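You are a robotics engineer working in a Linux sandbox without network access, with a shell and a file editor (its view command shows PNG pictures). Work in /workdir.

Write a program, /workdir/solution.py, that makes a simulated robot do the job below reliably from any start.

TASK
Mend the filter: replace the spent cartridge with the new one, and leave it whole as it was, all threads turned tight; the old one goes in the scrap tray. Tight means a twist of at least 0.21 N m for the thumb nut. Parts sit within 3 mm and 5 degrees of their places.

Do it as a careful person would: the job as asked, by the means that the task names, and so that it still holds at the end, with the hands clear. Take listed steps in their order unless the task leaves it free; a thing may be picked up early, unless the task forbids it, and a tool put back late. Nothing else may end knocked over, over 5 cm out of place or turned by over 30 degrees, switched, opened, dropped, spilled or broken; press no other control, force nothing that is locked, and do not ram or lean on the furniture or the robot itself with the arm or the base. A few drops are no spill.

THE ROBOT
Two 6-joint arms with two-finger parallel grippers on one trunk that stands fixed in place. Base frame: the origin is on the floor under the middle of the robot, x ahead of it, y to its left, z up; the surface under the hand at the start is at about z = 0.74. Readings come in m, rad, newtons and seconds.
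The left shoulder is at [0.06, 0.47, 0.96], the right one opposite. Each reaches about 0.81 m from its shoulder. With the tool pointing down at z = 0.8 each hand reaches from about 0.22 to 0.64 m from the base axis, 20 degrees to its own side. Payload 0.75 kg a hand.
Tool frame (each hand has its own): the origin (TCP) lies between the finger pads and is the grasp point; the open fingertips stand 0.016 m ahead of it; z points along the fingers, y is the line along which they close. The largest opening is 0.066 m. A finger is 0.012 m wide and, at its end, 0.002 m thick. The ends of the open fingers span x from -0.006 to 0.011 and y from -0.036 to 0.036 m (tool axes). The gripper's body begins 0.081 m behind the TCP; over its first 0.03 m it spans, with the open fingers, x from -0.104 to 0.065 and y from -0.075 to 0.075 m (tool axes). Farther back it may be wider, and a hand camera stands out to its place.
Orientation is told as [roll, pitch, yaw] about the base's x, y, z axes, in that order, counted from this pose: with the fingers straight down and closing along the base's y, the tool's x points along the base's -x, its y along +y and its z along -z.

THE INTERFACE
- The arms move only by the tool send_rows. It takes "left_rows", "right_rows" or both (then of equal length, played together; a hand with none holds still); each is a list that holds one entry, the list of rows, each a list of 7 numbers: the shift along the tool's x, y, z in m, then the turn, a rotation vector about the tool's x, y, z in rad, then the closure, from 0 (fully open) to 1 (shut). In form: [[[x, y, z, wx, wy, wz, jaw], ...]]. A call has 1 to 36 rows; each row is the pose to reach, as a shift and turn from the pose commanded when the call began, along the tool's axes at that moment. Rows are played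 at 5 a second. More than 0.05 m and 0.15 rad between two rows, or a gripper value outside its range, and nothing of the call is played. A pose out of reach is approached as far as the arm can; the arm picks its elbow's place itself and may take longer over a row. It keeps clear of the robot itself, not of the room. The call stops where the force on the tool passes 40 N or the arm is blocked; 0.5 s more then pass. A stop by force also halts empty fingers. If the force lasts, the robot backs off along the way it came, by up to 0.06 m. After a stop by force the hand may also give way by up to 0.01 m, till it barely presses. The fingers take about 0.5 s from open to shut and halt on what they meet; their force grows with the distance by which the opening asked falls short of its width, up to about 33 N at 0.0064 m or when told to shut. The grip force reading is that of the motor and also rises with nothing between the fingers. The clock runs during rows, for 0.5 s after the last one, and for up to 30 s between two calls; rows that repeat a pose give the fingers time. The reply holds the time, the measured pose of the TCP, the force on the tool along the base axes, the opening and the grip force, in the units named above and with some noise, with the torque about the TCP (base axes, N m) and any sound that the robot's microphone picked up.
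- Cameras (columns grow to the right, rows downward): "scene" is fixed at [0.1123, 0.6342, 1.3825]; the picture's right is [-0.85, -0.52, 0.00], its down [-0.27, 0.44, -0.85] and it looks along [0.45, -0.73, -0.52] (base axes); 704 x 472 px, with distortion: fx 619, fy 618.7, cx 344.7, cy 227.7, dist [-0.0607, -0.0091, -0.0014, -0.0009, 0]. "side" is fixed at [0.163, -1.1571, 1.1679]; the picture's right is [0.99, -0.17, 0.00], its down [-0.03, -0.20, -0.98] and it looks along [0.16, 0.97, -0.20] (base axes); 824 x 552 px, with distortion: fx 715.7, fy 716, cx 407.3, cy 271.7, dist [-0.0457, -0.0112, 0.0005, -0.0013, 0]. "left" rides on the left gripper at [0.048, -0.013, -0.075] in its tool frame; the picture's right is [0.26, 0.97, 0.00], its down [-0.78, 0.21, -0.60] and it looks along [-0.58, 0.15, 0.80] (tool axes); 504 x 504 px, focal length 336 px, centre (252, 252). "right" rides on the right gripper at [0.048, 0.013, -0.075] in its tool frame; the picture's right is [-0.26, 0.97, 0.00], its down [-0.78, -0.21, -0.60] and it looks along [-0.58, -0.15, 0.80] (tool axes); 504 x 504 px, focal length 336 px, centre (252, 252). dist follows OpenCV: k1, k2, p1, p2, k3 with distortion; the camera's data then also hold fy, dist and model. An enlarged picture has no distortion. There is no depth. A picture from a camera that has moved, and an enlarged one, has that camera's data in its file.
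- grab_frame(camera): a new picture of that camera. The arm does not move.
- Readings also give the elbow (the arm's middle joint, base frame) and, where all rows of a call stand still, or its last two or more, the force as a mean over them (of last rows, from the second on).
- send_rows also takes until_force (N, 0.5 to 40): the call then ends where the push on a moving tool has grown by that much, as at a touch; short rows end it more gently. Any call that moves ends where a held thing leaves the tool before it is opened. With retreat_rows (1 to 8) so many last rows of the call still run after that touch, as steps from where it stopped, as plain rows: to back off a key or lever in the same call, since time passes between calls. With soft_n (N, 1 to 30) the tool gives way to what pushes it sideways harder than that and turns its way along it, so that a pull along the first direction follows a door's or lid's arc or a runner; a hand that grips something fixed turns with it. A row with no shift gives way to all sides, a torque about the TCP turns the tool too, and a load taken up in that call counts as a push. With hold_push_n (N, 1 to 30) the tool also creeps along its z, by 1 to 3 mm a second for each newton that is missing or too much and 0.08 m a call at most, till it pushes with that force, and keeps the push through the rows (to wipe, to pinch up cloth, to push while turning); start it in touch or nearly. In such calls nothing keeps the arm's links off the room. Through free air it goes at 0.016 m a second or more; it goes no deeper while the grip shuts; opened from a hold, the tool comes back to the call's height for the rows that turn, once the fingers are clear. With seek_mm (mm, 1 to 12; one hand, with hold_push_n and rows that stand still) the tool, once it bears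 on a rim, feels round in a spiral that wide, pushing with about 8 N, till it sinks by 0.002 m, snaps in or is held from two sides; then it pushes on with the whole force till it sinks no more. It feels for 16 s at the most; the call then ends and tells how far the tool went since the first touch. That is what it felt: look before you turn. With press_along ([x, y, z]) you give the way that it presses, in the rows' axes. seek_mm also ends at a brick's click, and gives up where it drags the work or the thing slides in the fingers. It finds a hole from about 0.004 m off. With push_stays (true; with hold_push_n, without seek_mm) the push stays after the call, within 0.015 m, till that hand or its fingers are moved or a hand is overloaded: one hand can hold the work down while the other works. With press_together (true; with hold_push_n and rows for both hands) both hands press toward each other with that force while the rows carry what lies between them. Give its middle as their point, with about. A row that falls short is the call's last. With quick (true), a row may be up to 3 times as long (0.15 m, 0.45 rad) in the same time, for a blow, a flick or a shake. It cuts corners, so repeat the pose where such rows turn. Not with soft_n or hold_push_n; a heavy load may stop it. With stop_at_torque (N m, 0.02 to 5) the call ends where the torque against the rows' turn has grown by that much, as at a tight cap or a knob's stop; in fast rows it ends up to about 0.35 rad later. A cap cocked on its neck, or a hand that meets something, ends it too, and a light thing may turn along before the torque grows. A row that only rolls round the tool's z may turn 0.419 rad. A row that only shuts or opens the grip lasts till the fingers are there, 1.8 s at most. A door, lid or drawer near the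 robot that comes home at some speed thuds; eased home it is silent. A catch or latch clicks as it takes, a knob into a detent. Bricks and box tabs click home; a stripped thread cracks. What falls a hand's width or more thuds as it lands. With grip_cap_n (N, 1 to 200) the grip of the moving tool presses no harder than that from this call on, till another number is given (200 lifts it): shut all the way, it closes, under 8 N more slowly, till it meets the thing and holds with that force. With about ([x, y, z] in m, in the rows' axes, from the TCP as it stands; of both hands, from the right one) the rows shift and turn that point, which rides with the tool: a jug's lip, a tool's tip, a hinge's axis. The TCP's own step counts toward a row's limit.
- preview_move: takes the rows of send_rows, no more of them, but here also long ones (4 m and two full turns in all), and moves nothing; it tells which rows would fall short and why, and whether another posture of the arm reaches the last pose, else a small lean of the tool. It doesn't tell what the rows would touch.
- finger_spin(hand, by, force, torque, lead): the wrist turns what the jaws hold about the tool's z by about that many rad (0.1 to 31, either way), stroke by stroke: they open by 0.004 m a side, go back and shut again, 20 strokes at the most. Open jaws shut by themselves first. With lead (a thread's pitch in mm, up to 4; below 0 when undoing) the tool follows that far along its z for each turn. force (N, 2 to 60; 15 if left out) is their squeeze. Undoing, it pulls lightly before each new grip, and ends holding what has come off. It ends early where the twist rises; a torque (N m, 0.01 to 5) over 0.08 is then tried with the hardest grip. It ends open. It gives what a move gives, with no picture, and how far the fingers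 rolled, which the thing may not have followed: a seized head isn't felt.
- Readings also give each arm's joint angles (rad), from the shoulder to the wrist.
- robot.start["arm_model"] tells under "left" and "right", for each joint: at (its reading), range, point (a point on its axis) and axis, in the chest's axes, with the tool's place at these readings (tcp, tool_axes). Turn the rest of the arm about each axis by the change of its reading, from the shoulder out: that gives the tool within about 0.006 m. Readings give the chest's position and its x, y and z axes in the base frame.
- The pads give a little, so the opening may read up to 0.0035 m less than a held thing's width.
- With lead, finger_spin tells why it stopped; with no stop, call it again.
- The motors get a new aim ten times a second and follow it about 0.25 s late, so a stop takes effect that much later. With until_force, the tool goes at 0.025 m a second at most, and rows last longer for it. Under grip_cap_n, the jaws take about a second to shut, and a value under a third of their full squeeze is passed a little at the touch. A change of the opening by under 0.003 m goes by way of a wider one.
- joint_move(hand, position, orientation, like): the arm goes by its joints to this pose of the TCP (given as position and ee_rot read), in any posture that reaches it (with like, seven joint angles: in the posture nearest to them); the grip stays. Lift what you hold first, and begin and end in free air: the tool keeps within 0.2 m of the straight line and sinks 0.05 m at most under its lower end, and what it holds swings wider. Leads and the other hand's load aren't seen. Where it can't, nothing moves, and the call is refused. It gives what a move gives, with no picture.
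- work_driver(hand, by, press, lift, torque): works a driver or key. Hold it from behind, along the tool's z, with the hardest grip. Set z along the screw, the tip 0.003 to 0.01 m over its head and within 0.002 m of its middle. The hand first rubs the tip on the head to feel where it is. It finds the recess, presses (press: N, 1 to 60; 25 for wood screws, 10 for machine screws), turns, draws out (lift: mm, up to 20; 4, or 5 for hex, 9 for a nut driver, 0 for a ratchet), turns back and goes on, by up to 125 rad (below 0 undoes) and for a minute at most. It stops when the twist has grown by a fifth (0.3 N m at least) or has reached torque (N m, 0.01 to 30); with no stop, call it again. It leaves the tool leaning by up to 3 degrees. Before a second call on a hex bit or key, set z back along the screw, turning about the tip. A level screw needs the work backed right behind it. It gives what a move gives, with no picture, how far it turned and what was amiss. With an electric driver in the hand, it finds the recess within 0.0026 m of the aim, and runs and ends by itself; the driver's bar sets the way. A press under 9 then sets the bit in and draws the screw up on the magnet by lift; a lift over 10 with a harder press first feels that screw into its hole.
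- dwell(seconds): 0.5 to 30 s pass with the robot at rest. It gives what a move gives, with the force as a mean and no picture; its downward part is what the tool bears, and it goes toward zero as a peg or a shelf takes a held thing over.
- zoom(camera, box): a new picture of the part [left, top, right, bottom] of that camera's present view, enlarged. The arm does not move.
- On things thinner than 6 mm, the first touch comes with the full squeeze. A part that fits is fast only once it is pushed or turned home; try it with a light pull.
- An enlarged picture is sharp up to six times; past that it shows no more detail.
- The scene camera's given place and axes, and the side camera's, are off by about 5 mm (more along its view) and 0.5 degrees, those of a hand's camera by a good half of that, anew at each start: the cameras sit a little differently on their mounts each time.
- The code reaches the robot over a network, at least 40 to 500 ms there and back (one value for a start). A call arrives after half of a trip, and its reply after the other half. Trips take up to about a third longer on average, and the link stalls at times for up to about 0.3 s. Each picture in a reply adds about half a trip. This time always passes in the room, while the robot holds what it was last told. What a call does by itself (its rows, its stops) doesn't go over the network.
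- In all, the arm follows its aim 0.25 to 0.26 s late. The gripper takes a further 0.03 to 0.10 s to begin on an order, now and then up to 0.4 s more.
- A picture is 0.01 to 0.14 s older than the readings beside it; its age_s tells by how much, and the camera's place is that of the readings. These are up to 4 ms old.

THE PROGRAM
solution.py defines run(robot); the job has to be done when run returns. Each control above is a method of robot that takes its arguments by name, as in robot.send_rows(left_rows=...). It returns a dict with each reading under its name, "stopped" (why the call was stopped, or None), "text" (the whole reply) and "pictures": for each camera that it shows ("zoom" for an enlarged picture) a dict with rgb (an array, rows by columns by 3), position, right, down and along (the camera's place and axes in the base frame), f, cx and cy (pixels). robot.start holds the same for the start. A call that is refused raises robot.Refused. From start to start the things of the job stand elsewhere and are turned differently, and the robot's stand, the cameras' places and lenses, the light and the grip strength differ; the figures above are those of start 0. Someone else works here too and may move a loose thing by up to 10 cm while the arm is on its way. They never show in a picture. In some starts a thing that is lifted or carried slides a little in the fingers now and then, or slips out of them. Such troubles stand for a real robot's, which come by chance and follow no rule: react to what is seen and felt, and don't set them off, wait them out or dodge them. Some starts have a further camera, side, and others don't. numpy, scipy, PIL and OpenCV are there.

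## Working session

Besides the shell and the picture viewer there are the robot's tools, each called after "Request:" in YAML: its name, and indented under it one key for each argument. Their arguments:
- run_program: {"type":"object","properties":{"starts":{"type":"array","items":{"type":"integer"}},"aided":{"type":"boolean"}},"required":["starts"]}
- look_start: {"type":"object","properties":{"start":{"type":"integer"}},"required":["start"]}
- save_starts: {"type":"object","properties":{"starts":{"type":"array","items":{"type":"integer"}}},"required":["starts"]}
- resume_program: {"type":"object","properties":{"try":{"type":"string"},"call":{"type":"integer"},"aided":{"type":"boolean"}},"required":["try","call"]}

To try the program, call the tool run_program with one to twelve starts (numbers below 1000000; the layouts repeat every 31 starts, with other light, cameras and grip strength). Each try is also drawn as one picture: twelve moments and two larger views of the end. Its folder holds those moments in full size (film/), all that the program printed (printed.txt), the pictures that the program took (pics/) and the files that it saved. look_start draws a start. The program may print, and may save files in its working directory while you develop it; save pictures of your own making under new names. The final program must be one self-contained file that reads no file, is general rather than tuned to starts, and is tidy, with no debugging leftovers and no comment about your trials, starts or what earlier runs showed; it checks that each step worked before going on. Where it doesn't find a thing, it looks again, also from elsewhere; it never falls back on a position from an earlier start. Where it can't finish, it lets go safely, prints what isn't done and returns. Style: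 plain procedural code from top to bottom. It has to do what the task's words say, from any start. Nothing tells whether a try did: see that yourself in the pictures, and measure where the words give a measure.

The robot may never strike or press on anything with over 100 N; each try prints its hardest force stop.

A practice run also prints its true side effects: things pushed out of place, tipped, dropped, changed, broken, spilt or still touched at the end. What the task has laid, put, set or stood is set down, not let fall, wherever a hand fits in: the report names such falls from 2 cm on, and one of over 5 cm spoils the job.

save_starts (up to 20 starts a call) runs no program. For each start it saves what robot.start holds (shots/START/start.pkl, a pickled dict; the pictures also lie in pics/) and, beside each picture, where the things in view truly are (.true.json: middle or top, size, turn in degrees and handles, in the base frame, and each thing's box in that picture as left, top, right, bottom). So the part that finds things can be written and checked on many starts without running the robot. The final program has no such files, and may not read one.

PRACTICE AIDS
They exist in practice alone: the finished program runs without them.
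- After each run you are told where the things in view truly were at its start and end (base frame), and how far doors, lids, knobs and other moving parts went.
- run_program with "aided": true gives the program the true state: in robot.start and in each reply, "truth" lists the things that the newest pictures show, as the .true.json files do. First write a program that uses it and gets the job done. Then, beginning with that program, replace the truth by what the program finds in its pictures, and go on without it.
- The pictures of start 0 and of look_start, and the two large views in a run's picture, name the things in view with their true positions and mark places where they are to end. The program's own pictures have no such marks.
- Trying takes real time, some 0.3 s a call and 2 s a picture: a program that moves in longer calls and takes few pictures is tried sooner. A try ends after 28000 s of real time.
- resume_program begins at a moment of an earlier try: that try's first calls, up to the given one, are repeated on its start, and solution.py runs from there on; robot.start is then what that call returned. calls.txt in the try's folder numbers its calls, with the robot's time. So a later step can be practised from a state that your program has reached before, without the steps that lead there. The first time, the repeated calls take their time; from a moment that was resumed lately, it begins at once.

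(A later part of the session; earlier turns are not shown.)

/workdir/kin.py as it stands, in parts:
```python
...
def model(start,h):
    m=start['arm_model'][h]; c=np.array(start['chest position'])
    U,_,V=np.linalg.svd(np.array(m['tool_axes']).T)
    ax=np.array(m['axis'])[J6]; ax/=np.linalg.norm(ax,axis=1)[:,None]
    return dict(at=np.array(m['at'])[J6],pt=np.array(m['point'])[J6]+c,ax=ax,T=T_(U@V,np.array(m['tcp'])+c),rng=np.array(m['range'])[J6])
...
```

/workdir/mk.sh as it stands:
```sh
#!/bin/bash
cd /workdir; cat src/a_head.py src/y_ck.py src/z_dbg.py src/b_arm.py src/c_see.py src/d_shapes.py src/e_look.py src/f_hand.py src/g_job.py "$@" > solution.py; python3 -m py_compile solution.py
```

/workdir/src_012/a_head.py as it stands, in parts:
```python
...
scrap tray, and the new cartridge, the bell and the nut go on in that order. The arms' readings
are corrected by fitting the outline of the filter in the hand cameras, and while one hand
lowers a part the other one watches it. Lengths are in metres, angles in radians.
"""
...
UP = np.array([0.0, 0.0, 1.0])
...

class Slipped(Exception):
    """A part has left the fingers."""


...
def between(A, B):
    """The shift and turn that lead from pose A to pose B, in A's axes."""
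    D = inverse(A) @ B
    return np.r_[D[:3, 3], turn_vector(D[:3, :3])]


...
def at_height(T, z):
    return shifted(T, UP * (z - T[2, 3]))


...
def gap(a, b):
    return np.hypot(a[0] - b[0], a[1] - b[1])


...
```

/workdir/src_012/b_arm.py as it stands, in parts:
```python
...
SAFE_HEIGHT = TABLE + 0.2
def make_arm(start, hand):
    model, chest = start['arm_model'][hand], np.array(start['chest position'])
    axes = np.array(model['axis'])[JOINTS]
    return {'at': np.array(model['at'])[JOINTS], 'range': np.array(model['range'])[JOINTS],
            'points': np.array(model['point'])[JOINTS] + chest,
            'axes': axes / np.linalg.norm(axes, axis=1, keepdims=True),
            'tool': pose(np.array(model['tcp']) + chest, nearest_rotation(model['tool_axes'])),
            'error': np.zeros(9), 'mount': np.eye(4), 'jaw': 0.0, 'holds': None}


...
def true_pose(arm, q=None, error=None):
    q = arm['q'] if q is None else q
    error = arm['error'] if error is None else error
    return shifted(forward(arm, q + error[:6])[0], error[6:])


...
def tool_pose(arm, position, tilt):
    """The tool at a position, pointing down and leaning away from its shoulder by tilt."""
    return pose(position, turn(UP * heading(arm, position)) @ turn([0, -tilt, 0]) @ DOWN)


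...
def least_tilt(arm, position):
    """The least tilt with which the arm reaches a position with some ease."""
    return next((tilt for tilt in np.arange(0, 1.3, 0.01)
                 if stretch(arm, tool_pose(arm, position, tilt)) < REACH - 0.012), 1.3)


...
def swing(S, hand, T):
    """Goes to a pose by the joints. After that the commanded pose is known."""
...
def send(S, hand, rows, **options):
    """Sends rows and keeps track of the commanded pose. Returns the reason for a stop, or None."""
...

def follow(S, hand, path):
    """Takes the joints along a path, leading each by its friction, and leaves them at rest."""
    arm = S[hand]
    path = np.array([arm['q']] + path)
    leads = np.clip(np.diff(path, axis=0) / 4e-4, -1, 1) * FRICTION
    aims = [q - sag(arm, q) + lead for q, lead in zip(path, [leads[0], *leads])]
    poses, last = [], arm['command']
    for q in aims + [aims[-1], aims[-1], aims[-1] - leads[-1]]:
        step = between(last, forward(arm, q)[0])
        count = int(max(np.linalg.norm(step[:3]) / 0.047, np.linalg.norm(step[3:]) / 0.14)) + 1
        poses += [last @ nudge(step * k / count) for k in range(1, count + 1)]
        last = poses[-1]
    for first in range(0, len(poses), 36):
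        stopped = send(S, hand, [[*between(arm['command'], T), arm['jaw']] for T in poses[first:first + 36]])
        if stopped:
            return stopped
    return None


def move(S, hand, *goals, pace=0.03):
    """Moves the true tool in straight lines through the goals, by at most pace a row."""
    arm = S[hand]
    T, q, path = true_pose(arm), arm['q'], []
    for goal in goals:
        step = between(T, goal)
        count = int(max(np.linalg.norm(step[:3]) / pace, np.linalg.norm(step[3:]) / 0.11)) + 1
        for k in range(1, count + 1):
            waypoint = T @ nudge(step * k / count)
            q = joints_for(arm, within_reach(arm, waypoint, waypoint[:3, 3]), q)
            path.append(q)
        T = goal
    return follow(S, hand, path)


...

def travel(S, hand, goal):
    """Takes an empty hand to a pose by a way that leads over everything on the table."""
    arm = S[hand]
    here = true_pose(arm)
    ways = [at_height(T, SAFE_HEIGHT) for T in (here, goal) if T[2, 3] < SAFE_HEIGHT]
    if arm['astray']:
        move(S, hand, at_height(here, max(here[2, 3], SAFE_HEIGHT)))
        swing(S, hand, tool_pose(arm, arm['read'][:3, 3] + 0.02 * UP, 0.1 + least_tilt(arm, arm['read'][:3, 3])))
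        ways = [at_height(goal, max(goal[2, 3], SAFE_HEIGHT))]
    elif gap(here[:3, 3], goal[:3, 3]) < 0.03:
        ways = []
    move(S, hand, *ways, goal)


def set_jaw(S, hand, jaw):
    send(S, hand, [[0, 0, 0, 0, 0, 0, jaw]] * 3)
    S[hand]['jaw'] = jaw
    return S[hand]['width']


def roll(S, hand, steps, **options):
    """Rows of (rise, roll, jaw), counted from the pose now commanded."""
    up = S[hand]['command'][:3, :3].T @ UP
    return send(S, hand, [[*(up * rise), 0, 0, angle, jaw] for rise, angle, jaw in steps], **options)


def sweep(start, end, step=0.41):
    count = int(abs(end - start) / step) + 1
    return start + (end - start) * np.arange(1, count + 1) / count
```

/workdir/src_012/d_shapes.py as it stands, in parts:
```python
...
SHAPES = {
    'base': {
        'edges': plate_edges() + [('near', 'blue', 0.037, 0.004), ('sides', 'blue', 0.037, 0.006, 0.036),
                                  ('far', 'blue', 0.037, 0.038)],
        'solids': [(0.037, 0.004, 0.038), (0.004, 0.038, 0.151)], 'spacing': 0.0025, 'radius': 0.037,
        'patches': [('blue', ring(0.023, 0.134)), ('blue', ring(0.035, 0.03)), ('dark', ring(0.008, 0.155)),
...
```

```bash
cd /workdir && for s in 1 4; do grep -E "axis7|grip|tight|loose [0-9] " runs/013_start$s/printed.txt | cut -c1-100; done
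```

```text
axis7.z 0.9999996613782276
grip q7 0.058 aim 0.057 w 0.0307 ff 32.9 tw -0.017 -90.0 0.884 None
tight 0 q7 0.077 aim 0.097 w 0.0307 ff 32.5 tw 0.121 -91.0 0.884 None
tight 1 q7 0.120 aim 0.137 w 0.0307 ff 33.1 tw 0.140 -94.0 0.884 None
tight 2 q7 0.155 aim 0.177 w 0.0307 ff 32.3 tw 0.149 -96.0 0.884 None
tight 3 q7 0.201 aim 0.217 w 0.0307 ff 32.7 tw 0.159 -98.0 0.884 None
tight 4 q7 0.234 aim 0.257 w 0.0307 ff 32.9 tw 0.209 -100.0 0.884 None
tight 5 q7 0.271 aim 0.297 w 0.0307 ff 32.3 tw 0.208 -102.0 0.884 None
tight 6 q7 0.305 aim 0.337 w 0.0307 ff 32.8 tw 0.238 -104.0 0.884 None
tight 7 q7 0.346 aim 0.377 w 0.0307 ff 32.7 tw 0.237 -107.0 0.884 None
tight 8 q7 0.382 aim 0.417 w 0.0307 ff 33.3 tw 0.316 -109.0 0.884 None
tight 9 q7 0.415 aim 0.457 w 0.0307 ff 33.0 tw 0.315 -110.0 0.884 None
tight 10 q7 0.454 aim 0.497 w 0.0307 ff 33.3 tw 0.375 -113.0 0.884 None
tight 11 q7 0.486 aim 0.537 w 0.0307 ff 33.0 tw 0.428 -114.0 0.884 None
tight 12 q7 0.530 aim 0.577 w 0.0306 ff 33.2 tw 0.401 -115.0 0.884 None
tight 13 q7 0.574 aim 0.617 w 0.0306 ff 33.3 tw 0.397 -116.0 0.884 None
tight 14 q7 0.615 aim 0.657 w 0.0306 ff 32.6 tw 0.349 -116.0 0.884 None
tight 15 q7 0.656 aim 0.697 w 0.0306 ff 33.2 tw 0.303 -116.0 0.884 None
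tight 16 q7 0.709 aim 0.737 w 0.0306 ff 33.0 tw 0.272 -117.0 0.884 None
tight 17 q7 0.744 aim 0.777 w 0.0305 ff 32.3 tw 0.269 -117.0 0.884 None
tight 18 q7 0.812 aim 0.817 w 0.0303 ff 30.5 tw 0.043 -117.0 0.884 None
tight 19 q7 0.839 aim 0.857 w 0.0296 ff 29.6 tw 0.128 -117.0 0.884 None
tight 20 q7 0.883 aim 0.897 w 0.0295 ff 29.1 tw 0.092 -117.0 0.884 None
tight 21 q7 0.933 aim 0.937 w 0.0290 ff 27.2 tw 0.034 -117.0 0.884 None
tight 22 q7 0.955 aim 0.977 w 0.0288 ff 26.8 tw 0.159 -117.0 0.884 None
tight 23 q7 0.989 aim 1.017 w 0.0286 ff 32.9 tw 0.299 -117.0 0.884 None
tight 24 q7 1.005 aim 1.057 w 0.0286 ff 32.9 tw 0.388 -117.0 0.884 None
tight 25 q7 1.038 aim 1.097 w 0.0286 ff 33.1 tw 0.498 -118.0 0.884 None
grip q7 1.094 aim 1.097 w 0.0288 ff 33.1 tw 0.068 -118.0 0.884 None
loose 0 q7 1.071 aim 1.047 w 0.0289 ff 33.0 tw -0.167 -118.0 0.884 None
loose 1 q7 1.035 aim 0.997 w 0.0284 ff 31.5 tw -0.357 -117.0 0.884 None
loose 2 q7 0.991 aim 0.947 w 0.0284 ff 31.3 tw -0.357 -115.0 0.884 None
loose 3 q7 0.937 aim 0.897 w 0.0284 ff 31.6 tw -0.349 -112.0 0.884 None
loose 4 q7 0.881 aim 0.847 w 0.0284 ff 32.1 tw -0.269 -109.0 0.884 None
loose 5 q7 0.831 aim 0.797 w 0.0284 ff 31.8 tw -0.207 -106.0 0.884 None
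loose 6 q7 0.768 aim 0.747 w 0.0284 ff 30.8 tw -0.212 -103.0 0.884 None
loose 7 q7 0.717 aim 0.697 w 0.0284 ff 31.8 tw -0.153 -100.0 0.884 None
loose 8 q7 0.661 aim 0.647 w 0.0284 ff 31.5 tw -0.139 -97.0 0.884 None
loose 9 q7 0.609 aim 0.597 w 0.0284 ff 31.8 tw -0.104 -94.0 0.884 None
axis7.z -0.9999996683015362
grip q7 0.018 aim 0.018 w 0.0305 ff 33.2 tw -0.016 -90.0 0.884 None
tight 0 q7 -0.007 aim -0.022 w 0.0305 ff 33.1 tw 0.101 -91.0 0.884 None
tight 1 q7 -0.044 aim -0.062 w 0.0305 ff 32.9 tw 0.115 -93.0 0.884 None
tight 2 q7 -0.084 aim -0.102 w 0.0305 ff 33.1 tw 0.128 -96.0 0.884 None
tight 3 q7 -0.119 aim -0.142 w 0.0305 ff 32.7 tw 0.177 -98.0 0.884 None
tight 4 q7 -0.157 aim -0.182 w 0.0305 ff 32.6 tw 0.186 -100.0 0.884 None
tight 5 q7 -0.195 aim -0.222 w 0.0305 ff 33.7 tw 0.185 -102.0 0.884 None
tight 6 q7 -0.228 aim -0.262 w 0.0305 ff 32.5 tw 0.225 -104.0 0.884 None
tight 7 q7 -0.270 aim -0.302 w 0.0305 ff 32.9 tw 0.304 -106.0 0.884 None
tight 8 q7 -0.306 aim -0.342 w 0.0305 ff 33.3 tw 0.297 -108.0 0.884 None
tight 9 q7 -0.339 aim -0.382 w 0.0305 ff 33.0 tw 0.326 -110.0 0.884 None
tight 10 q7 -0.376 aim -0.422 w 0.0305 ff 32.7 tw 0.327 -112.0 0.884 None
tight 11 q7 -0.411 aim -0.462 w 0.0305 ff 33.4 tw 0.386 -113.0 0.884 None
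tight 12 q7 -0.461 aim -0.502 w 0.0305 ff 33.3 tw 0.336 -114.0 0.884 None
tight 13 q7 -0.504 aim -0.542 w 0.0305 ff 32.6 tw 0.343 -114.0 0.884 None
tight 14 q7 -0.545 aim -0.582 w 0.0304 ff 32.6 tw 0.282 -114.0 0.884 None
tight 15 q7 -0.616 aim -0.622 w 0.0300 ff 33.5 tw -0.005 -114.0 0.884 None
tight 16 q7 -0.635 aim -0.662 w 0.0299 ff 32.7 tw 0.197 -115.0 0.884 None
tight 17 q7 -0.672 aim -0.702 w 0.0297 ff 33.1 tw 0.207 -115.0 0.884 None
tight 18 q7 -0.719 aim -0.742 w 0.0291 ff 33.1 tw 0.109 -115.0 0.884 None
tight 19 q7 -0.763 aim -0.782 w 0.0292 ff 33.1 tw 0.128 -115.0 0.884 None
tight 20 q7 -0.792 aim -0.822 w 0.0286 ff 32.5 tw 0.236 -115.0 0.884 None
tight 21 q7 -0.826 aim -0.862 w 0.0285 ff 33.2 tw 0.298 -115.0 0.884 None
tight 22 q7 -0.855 aim -0.902 w 0.0285 ff 33.0 tw 0.365 -115.0 0.884 None
tight 23 q7 -0.890 aim -0.942 w 0.0285 ff 33.4 tw 0.442 -116.0 0.884 None
tight 24 q7 -0.922 aim -0.982 w 0.0285 ff 33.1 tw 0.458 -117.0 0.884 None
tight 25 q7 -0.957 aim -1.022 w 0.0286 ff 32.7 tw 0.508 -118.0 0.884 None
grip q7 -1.016 aim -1.022 w 0.0291 ff 33.2 tw 0.079 -119.0 0.884 None
loose 0 q7 -0.986 aim -0.972 w 0.0287 ff 32.6 tw -0.124 -118.0 0.884 None
loose 1 q7 -0.942 aim -0.922 w 0.0286 ff 32.0 tw -0.172 -118.0 0.884 None
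loose 2 q7 -0.909 aim -0.872 w 0.0285 ff 33.2 tw -0.293 -118.0 0.884 None
loose 3 q7 -0.869 aim -0.822 w 0.0285 ff 33.0 tw -0.380 -116.0 0.884 None
loose 4 q7 -0.812 aim -0.772 w 0.0285 ff 33.3 tw -0.362 -114.0 0.884 None
loose 5 q7 -0.756 aim -0.722 w 0.0285 ff 33.1 tw -0.325 -111.0 0.884 None
loose 6 q7 -0.701 aim -0.672 w 0.0285 ff 33.7 tw -0.237 -108.0 0.884 None
loose 7 q7 -0.648 aim -0.622 w 0.0285 ff 32.4 tw -0.220 -105.0 0.884 None
loose 8 q7 -0.594 aim -0.572 w 0.0285 ff 33.1 tw -0.192 -102.0 0.884 None
loose 9 q7 -0.538 aim -0.522 w 0.0285 ff 32.5 tw -0.142 -99.0 0.884 None
```

```bash
cd /workdir && ls shots | head -40 | tr '\n' ' '; python3 - <<'EOF'
import json,glob
f=glob.glob('/workdir/shots/0/pics/*scene.true.json')[0]
d=json.load(open(f))
for t in (d if isinstance(d,list) else d.get('things',d)): print(t)
EOF
cat lib.py; cat t13.py; cat sheet.py
```

```text
0 1 10 11 12 13 14 15 16 17 18 19 2 20 21 22 23 24 25 26 27 28 29 3 30 4 5 6 7 8 9 {'name': 'new cartridge', 'centre': [0.347, 0.113, 0.787], 'size': [0.046, 0.046, 0.094], 'yaw': -116.0, 'tilt': 0, 'foot_top_z': [0.74, 0.834], 'box': [386, 349, 424, 426]}
{'name': 'filter bell', 'centre': [0.433, 0.02, 0.822], 'size': [0.058, 0.058, 0.104], 'yaw': -90.0, 'tilt': 0, 'foot_top_z': [0.77, 0.874], 'box': [360, 269, 403, 345]}
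{'name': 'thumb nut', 'centre': [0.433, 0.02, 0.884], 'size': [0.032, 0.032, 0.021], 'yaw': -90.0, 'tilt': 0, 'foot_top_z': [0.874, 0.895], 'box': [370, 259, 394, 281]}
{'name': 'spent cartridge', 'centre': [0.433, 0.02, 0.817], 'size': [0.046, 0.046, 0.094], 'yaw': -90.0, 'tilt': 0, 'foot_top_z': [0.77, 0.864], 'box': [365, 291, 398, 345]}
{'name': 'scrap', 'top': [0.423, -0.195, 0.744], 'size': [0.144, 0.114], 'yaw': -90.0}
{'name': 'scrap tray', 'centre': [0.423, -0.195, 0.754], 'size': [0.15, 0.12, 0.028], 'yaw': -90.0, 'tilt': 0, 'foot_top_z': [0.74, 0.768], 'box': [398, 238, 491, 311]}
{'name': 'plunger knob', 'centre': [0.353, 0.375, 0.752], 'size': [0.036, 0.036, 0.024], 'yaw': -90.0, 'tilt': 0, 'foot_top_z': [0.74, 0.764]}
import pickle,glob,sys,time
for f in ('a_head','b_arm','c_see','d_shapes','e_look','f_hand','z_dbg'): exec(open(f'/workdir/src/{f}.py').read())
np.set_printoptions(precision=3,suppress=True,linewidth=200)
def pics(run):
    out={}
    for e in pickle.load(open(f'/workdir/runs/{run}/log.pkl','rb')):
        if isinstance(e,dict) and e.get('kind')=='pic':
            p=e['pic']
            for k in ('rgb','masked'):
                if p[k].ndim==1 or p[k].shape[1]==1: p[k]=cv2.imdecode(p[k],-1)
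            q=prepare(p); q['pose']=p['pose']; q['masked']=p['masked']; q['things']=e['things']; q['name']=e['name']; out[e['n']]=q
    return out
def draw(p,items,scale=1.8):
    im=cv2.resize(p['rgb'][:,:,::-1],None,fx=scale,fy=scale,interpolation=cv2.INTER_CUBIC)
    for k,(T,shape) in enumerate(items):
        for u,v in visible_edges(p,T,shape,(),shape['spacing'])[1]:
            cv2.circle(im,(int(((u+.5)*scale-.5)*16),int(((v+.5)*scale-.5)*16)),16,[(0,255,255),(255,0,255),(0,0,255)][k%3],-1,cv2.LINE_AA,4)
    return im
def tile(ims,c=2,name='v/a.png'):
    h=max(i.shape[0] for i in ims); w=max(i.shape[1] for i in ims)
    ims=[cv2.copyMakeBorder(i,0,h-i.shape[0],0,w-i.shape[1],0) for i in ims]
    while len(ims)%c: ims.append(ims[0]*0)
    cv2.imwrite('/workdir/'+name,np.vstack([np.hstack(ims[k:k+c]) for k in range(0,len(ims),c)]))
def tune(p,T,edge,spacing=0.0008,span=(-0.003,0.003),idx=2,solids=()):
    """scan one size of an edge for the best edge strength"""
    res=[]
    for d in np.arange(span[0],span[1],0.0001):
        e=list(edge); e[idx]+=d
        pts,px,n,ch,_=visible_edges(p,T,{'edges':[tuple(e)],'solids':list(solids)},(),spacing)
        if len(pts)<3: continue
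        res.append((profiles(p,px,n,ch,0)[:,0].mean(),e[idx]))
    r=np.array(res); pk=[(round(r[i,1]*1e3,1),round(r[i,0])) for i in range(1,len(r)-1) if r[i,0]>r[i-1,0] and r[i,0]>=r[i+1,0] and r[i,0]>4]
    return pk
from lib import *
import json
whole=assembled({'bell':0.03,'nut':0.134})
for s in range(31):
    st=pickle.load(open(f'shots/{s}/start.pkl','rb'))
    th={}
    for f in glob.glob(f'shots/{s}/pics/*.true.json'):
        for t in json.load(open(f))['things']: th[t['name']]=t
    p=prepare(st['pictures']['scene']); t0=time.time(); out=[]
    for x,sc in candidates(p,'base',count=2):
        res=[fit(p,pose(x,turn(UP*yaw)),whole,np.diag([0.006,0.006,0.003,0.01,0.01,0.15]),tries=1) for yaw in np.arange(-1.3,1.6,0.4)]
        res.sort(key=lambda r:-r[1]*r[2]); T,m,c=res[0]
        out.append('%s m %.2f n %d (3rd %.2f)'%(mm(between(pose(np.r_[th['filter bell']['centre'][:2],TABLE]),T)),m,c,res[3][1]))
    print(s,' | '.join(out),'%.1fs'%(time.time()-t0))
import cv2,numpy as np,sys,glob
d=sys.argv[1]; d=d if '/' in d else sorted(glob.glob('runs/*_start'+d))[-1]
ids=sys.argv[2:]
fs=[f'{d}/d{int(i):03d}.jpg' for i in ids] if ids else sorted(glob.glob(d+'/d*.jpg'))
n=len(fs); c=min(n,3) if n<=6 else 4 if n<=12 else 6; s=min(756,1900//c)
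ims=[cv2.resize(cv2.imread(f),(s,s),interpolation=cv2.INTER_AREA) for f in fs]
while len(ims)%c: ims.append(ims[0]*0)
cv2.imwrite('v/a.png',np.vstack([np.hstack(ims[k:k+c]) for k in range(0,len(ims),c)]))
```

```bash
cd /workdir && export OPENBLAS_NUM_THREADS=1; grep -E "candidate|see new|spot|filter|^\{" runs/012_start{0,1,4,18,5}/printed.txt | cut -c1-220; python3 sheet.py runs/012_start8 3 4 5 6 7 8 12 13 15 19 20 21
```

```text
runs/012_start0/printed.txt:filter [435.1, 6.0, 736.7] 0.35 482
runs/012_start0/printed.txt:filter None 0 0
runs/012_start0/printed.txt:filter [447.3, 25.5, 737.7] 0.56 482
runs/012_start0/printed.txt:  candidate new [343.8, 128.8, 740.0] 0.89
runs/012_start0/printed.txt:  see new [1.5, -3.2, 0.7, 3.4, 5.0] match 0.67 346
runs/012_start0/printed.txt:  candidate tray [440.0, -160.0, 740.0] 0.84
runs/012_start0/printed.txt:  candidate tray [436.7, -198.3, 740.0] 0.94
runs/012_start0/printed.txt:{'base': [445.8, 26.8, 740.0], 'spent': [445.8, 26.8, 770.0], 'bell': [445.8, 26.8, 770.0], 'nut': [445.8, 26.8, 874.0], 'new': [345.3, 125.6, 740.0], 'tray': [436.7, -198.3, 740.0]}
runs/012_start0/printed.txt:spot [49.2, 168.2, 0.0] margins [15.0, 234.7, 136.0, 15.3, 15.1, 237.6]
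runs/012_start1/printed.txt:filter [429.0, -25.3, 734.0] 0.58 501
runs/012_start1/printed.txt:  candidate new [354.0, 134.0, 740.0] 0.81
runs/012_start1/printed.txt:  see new [-0.4, -0.1, 0.5, 5.1, -1.6] match 0.69 342
runs/012_start1/printed.txt:  candidate tray [427.6, -239.6, 740.0] 1.0
runs/012_start1/printed.txt:{'base': [431.3, -23.1, 740.0], 'spent': [431.3, -23.1, 770.0], 'bell': [431.3, -23.1, 770.0], 'nut': [431.3, -23.1, 874.0], 'new': [353.6, 133.9, 740.0], 'tray': [427.6, -239.6, 740.0]}
runs/012_start1/printed.txt:spot [-131.3, -106.9, 0.0] margins [15.0, 136.1, 431.6, 9.3, 119.3, 8.2]
runs/012_start1/printed.txt:spot [-131.3, -61.9, 0.0] margins [15.0, 173.6, 319.1, 15.1, 105.4, 60.5, 44.8]
runs/012_start4/printed.txt:filter [479.9, 77.2, 736.8] 0.59 507
runs/012_start4/printed.txt:  candidate new [717.5, 75.0, 740.0] 0.59
runs/012_start4/printed.txt:  see new [-3.6, 7.9, -0.7, -4.8, -2.4] match 0.16 284
runs/012_start4/printed.txt:  candidate new [610.0, 162.5, 740.0] 0.55
runs/012_start4/printed.txt:  see new [-5.2, 15.8, 5.4, -30.1, -16.8] match 0.40 159
runs/012_start4/printed.txt:  candidate tray [479.0, -127.0, 740.0] 0.88
runs/012_start4/printed.txt:{'base': [479.8, 75.3, 740.0], 'spent': [479.8, 75.3, 770.0], 'bell': [479.8, 75.3, 770.0], 'nut': [479.8, 75.3, 874.0], 'new': [604.8, 178.3, 740.0], 'tray': [479.0, -127.0, 740.0]}
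runs/012_start4/printed.txt:spot [-59.8, 164.7, 0.0] margins [28.4, 147.1, 398.6, 15.2, 44.8, 211.7]
runs/012_start18/printed.txt:filter [395.6, -75.7, 741.7] 0.63 496
runs/012_start18/printed.txt:  candidate new [293.8, 56.3, 740.0] 0.75
runs/012_start18/printed.txt:  see new [0.3, 1.1, 0.9, 0.3, -0.4] match 0.64 340
runs/012_start18/printed.txt:  candidate tray [385.5, -290.0, 740.0] 1.0
runs/012_start18/printed.txt:{'base': [397.4, -74.4, 740.0], 'spent': [397.4, -74.4, 770.0], 'bell': [397.4, -74.4, 770.0], 'nut': [397.4, -74.4, 874.0], 'new': [294.1, 57.3, 740.0], 'tray': [385.5, -290.0, 740.0]}
runs/012_start18/printed.txt:spot [152.6, -150.6, 0.0] margins [14.9, 267.8, 36.6, 54.4, 231.1, 16.9]
runs/012_start5/printed.txt:filter None 0 0
runs/012_start5/printed.txt:filter [409.8, 105.6, 740.1] 0.57 280
runs/012_start5/printed.txt:  candidate new [627.0, -32.0, 740.0] 0.67
runs/012_start5/printed.txt:  see new [-0.4, -3.6, -2.2, 4.8, 4.0] match 0.17 346
runs/012_start5/printed.txt:  candidate new [397.5, 375.0, 740.0] 0.61
runs/012_start5/printed.txt:  see new [2.2, 2.5, 1.9, -3.4, 6.4] match 0.72 242
runs/012_start5/printed.txt:  candidate tray [403.3, -103.9, 740.0] 0.98
runs/012_start5/printed.txt:{'base': [409.8, 105.6, 740.0], 'spent': [409.8, 105.6, 770.0], 'bell': [409.8, 105.6, 770.0], 'nut': [409.8, 105.6, 874.0], 'new': [399.7, 377.5, 740.0], 'tray': [403.3, -103.9, 740.0]}
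runs/012_start5/printed.txt:spot [-124.8, 124.4, 0.0] margins [25.3, 48.9, 693.3, 16.3, 36.9, 194.2]
runs/012_start5/printed.txt:spot [100.2, 149.4, 0.0] margins [18.0, 218.7, 184.0, 49.9, 44.8, 234.4, 142.0]
runs/012_start5/printed.txt:  candidate tray [420.6, -97.5, 740.0] 0.99
runs/012_start5/printed.txt:  see new [17.9, -7.8, -0.9, -2.7, -17.8] match 0.50 330
runs/012_start5/printed.txt:  see new [-0.4, -0.1, 0.2, 0.7, -16.4] match 0.45 324
runs/012_start5/printed.txt:  see new [-0.3, -0.7, 0.0, -1.2, -13.7] match 0.50 309
runs/012_start5/printed.txt:  see new [-1.8, 2.9, -1.5, -6.3, -9.7] match 0.60 269
```

View /workdir/v/a.png

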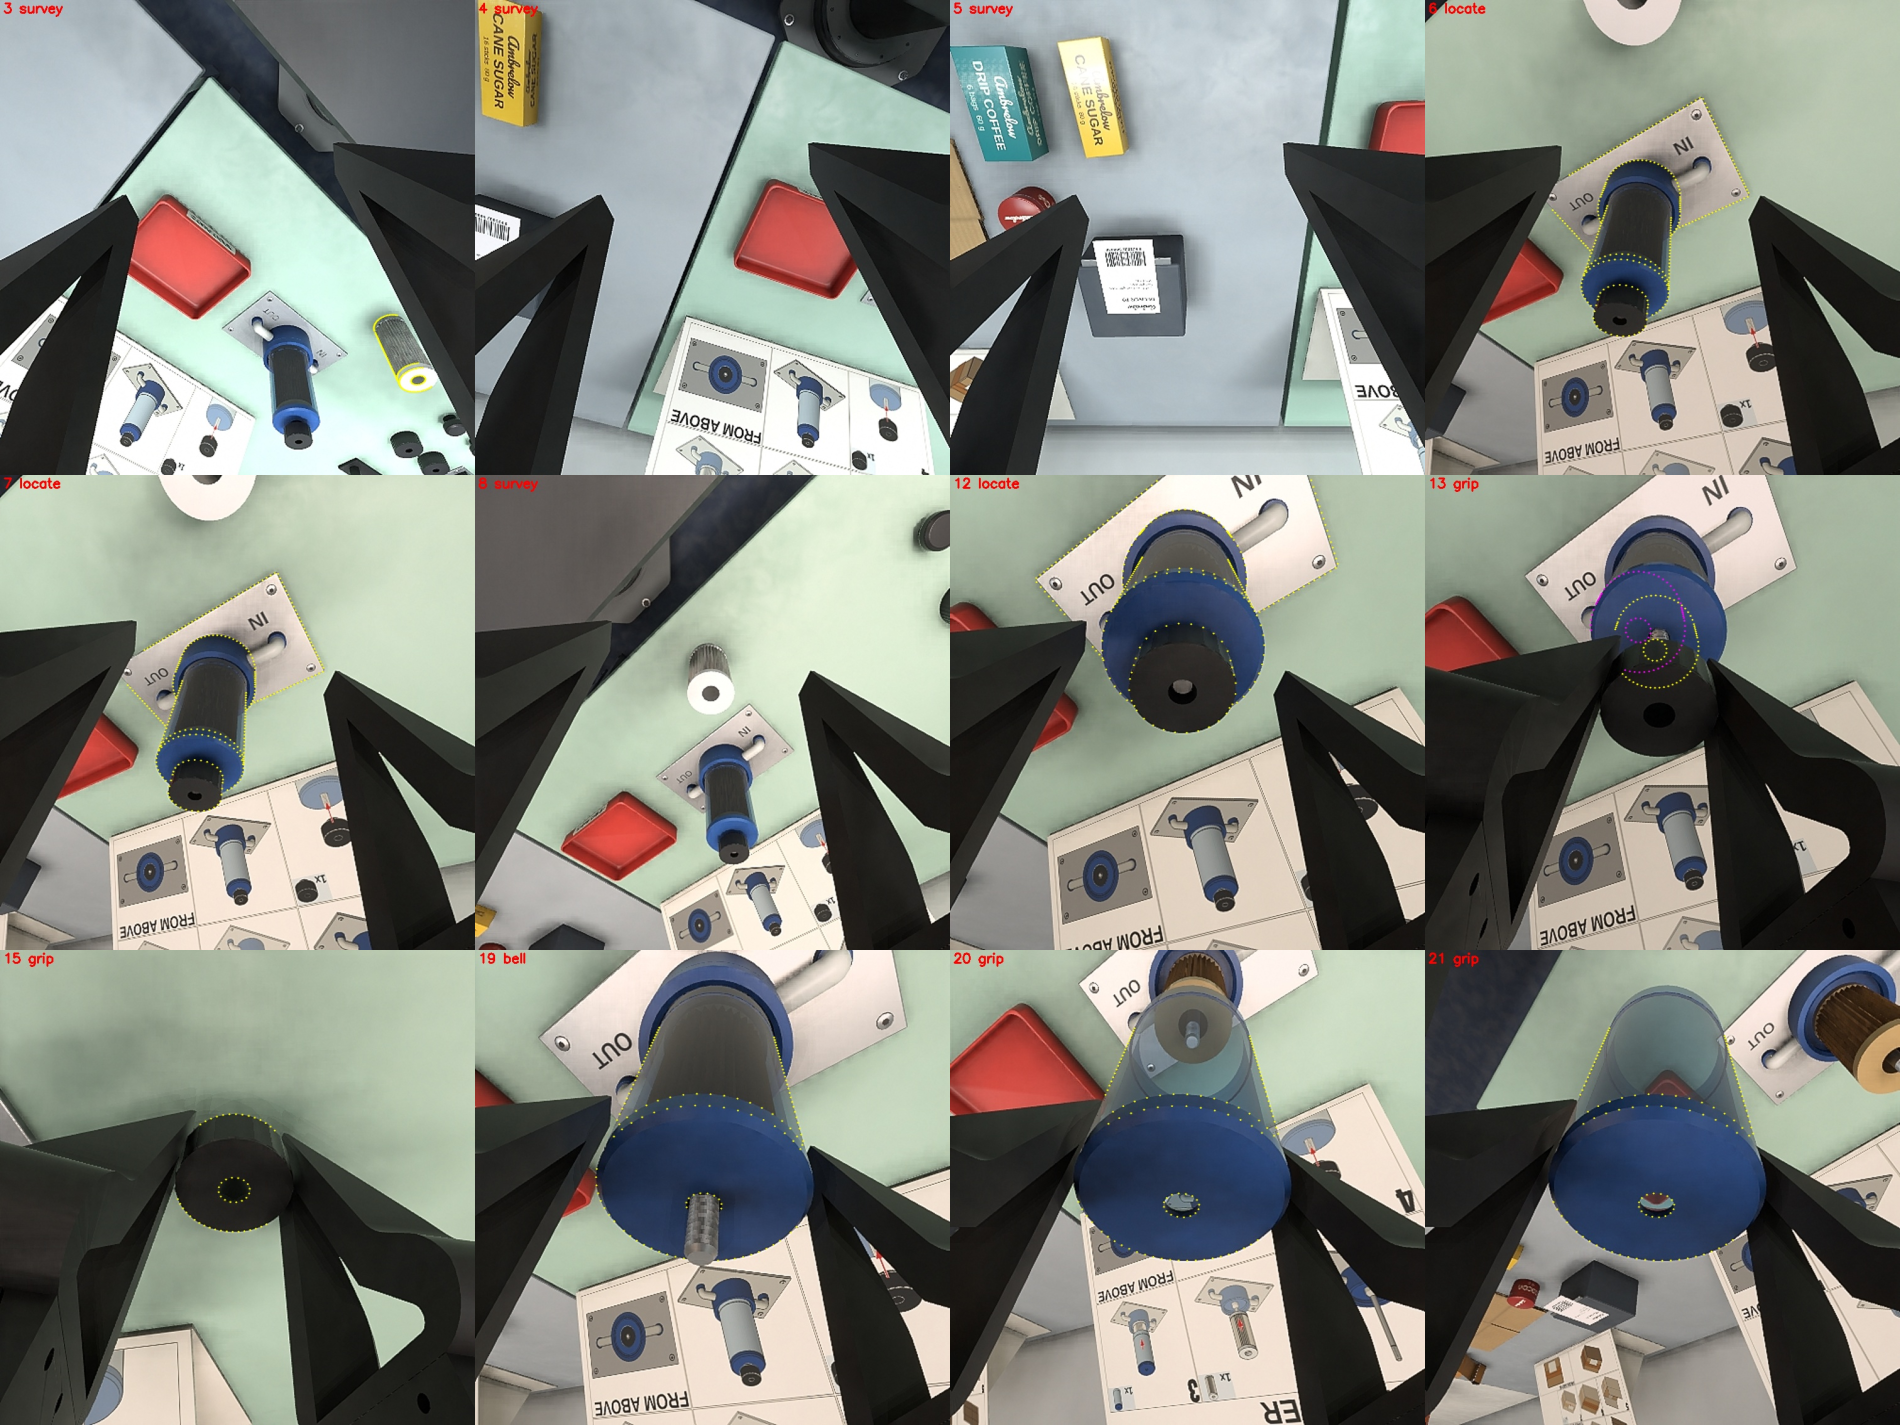

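```bash
cd /workdir && python3 - <<'EOF'
import re
def sub(path, old, new, count=1):
    s=open(path).read()
    assert old in s, (path, old)
    open(path,'w').write(s.replace(old,new,count))
sub('src/a_head.py', '''class Slipped(Exception):
    """A part has left the fingers."""''', '''class Mishap(Exception):
    """A step went wrong in a way that another try may mend."""''')
sub('src/a_head.py', '''are corrected by fitting the outline of the filter in the hand cameras, and while one hand
lowers a part the other one watches it. Lengths are in metres, angles in radians.''', '''are corrected by fitting the outline of the filter in the hand cameras, which also show how a
part sits in the fingers. Lengths are in metres, angles in radians.''')
B='src/b_arm.py'
sub(B, ''''error': np.zeros(9), 'mount': np.eye(4), 'jaw': 0.0, 'holds': None}''',
 ''''spin': np.sign(axes[5] @ model['tool_axes'][2]),
            'error': np.zeros(9), 'mount': np.eye(4), 'jaw': 0.0, 'holds': None, 'astray': True}''')
sub(B, '''        stopped = send(S, hand, [[*between(arm['command'], T), arm['jaw']] for T in poses[first:first + 36]])
        if stopped:
            return stopped
    return None
''', '''        stopped = send(S, hand, [[*between(arm['command'], T), arm['jaw']] for T in poses[first:first + 36]])
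        if stopped:
            raise Mishap(stopped)
''')
sub(B, "    return follow(S, hand, path)\n", "    follow(S, hand, path)\n")
s=open(B).read()
i=s.index('def travel(')
s=s[:i]+'''def travel(S, hand, goal):
    """Takes a hand to a pose by a way that leads over everything on the table."""
    arm = S[hand]
    here = true_pose(arm)
    height = SAFE_HEIGHT + (SHAPES[arm['holds']]['pad'] if arm['holds'] else 0)
    ways = [at_height(T, height) for T in (here, goal) if T[2, 3] < height]
    if arm['astray']:
        move(S, hand, at_height(here, max(here[2, 3], height)))
        above = arm['read'][:3, 3] + 0.02 * UP
        swing(S, hand, tool_pose(arm, above, least_tilt(arm, above) + 0.1))
        ways = [at_height(goal, max(goal[2, 3], height))]
    elif gap(here[:3, 3], goal[:3, 3]) < 0.03:
        ways = []
    move(S, hand, *ways, goal)


def set_jaw(S, hand, jaw):
    send(S, hand, [[0, 0, 0, 0, 0, 0, jaw]] * 3)
    S[hand]['jaw'] = jaw


def roll_to(S, hand, angle, step=0.41, **options):
    """Rolls the wrist to an angle; greater is clockwise from behind. Returns the reason for a stop."""
    arm = S[hand]
    way = angle - arm['spin'] * arm['aim'][5]
    angles = np.linspace(0, way, int(abs(way) / step) + 2)[1:]
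    return send(S, hand, [[0, 0, 0, 0, 0, a, arm['jaw']] for a in angles], **options)


'''
open(B,'w').write(s)
EOF
cat > src/e_look.py.new <<'EOF'
EOF
rm src/e_look.py.new; python3 -c "
import pickle; st=pickle.load(open('/workdir/shots/0/start.pkl','rb')); m=st['arm_model']; 
for h in m: print(h, m[h]['tool_axes'], m[h]['axis'][6], m[h]['range'])"
```

```text
left [[-1.0, 0.0027, 0.0071], [0.0028, 0.9999, 0.0142], [-0.0071, 0.0143, -0.9999]] [0.0078, -0.0143, 0.9999] [[-3.05433, 3.05433], [-1.81514, 1.22173], [0.0, 0.0], [0.03491, 3.10669], [-3.05433, 3.05433], [-1.8326, 2.19911], [-3.05433, 3.05433]]
right [[-0.9999, -0.0052, 0.0091], [-0.0052, 0.9999, -0.0092], [-0.0091, -0.0093, -0.9999]] [-0.0099, -0.0093, -0.9999] [[-3.05433, 3.05433], [-1.81514, 1.22173], [0.0, 0.0], [0.03491, 3.10669], [-3.05433, 3.05433], [-1.8326, 2.19911], [-3.05433, 3.05433]]
```

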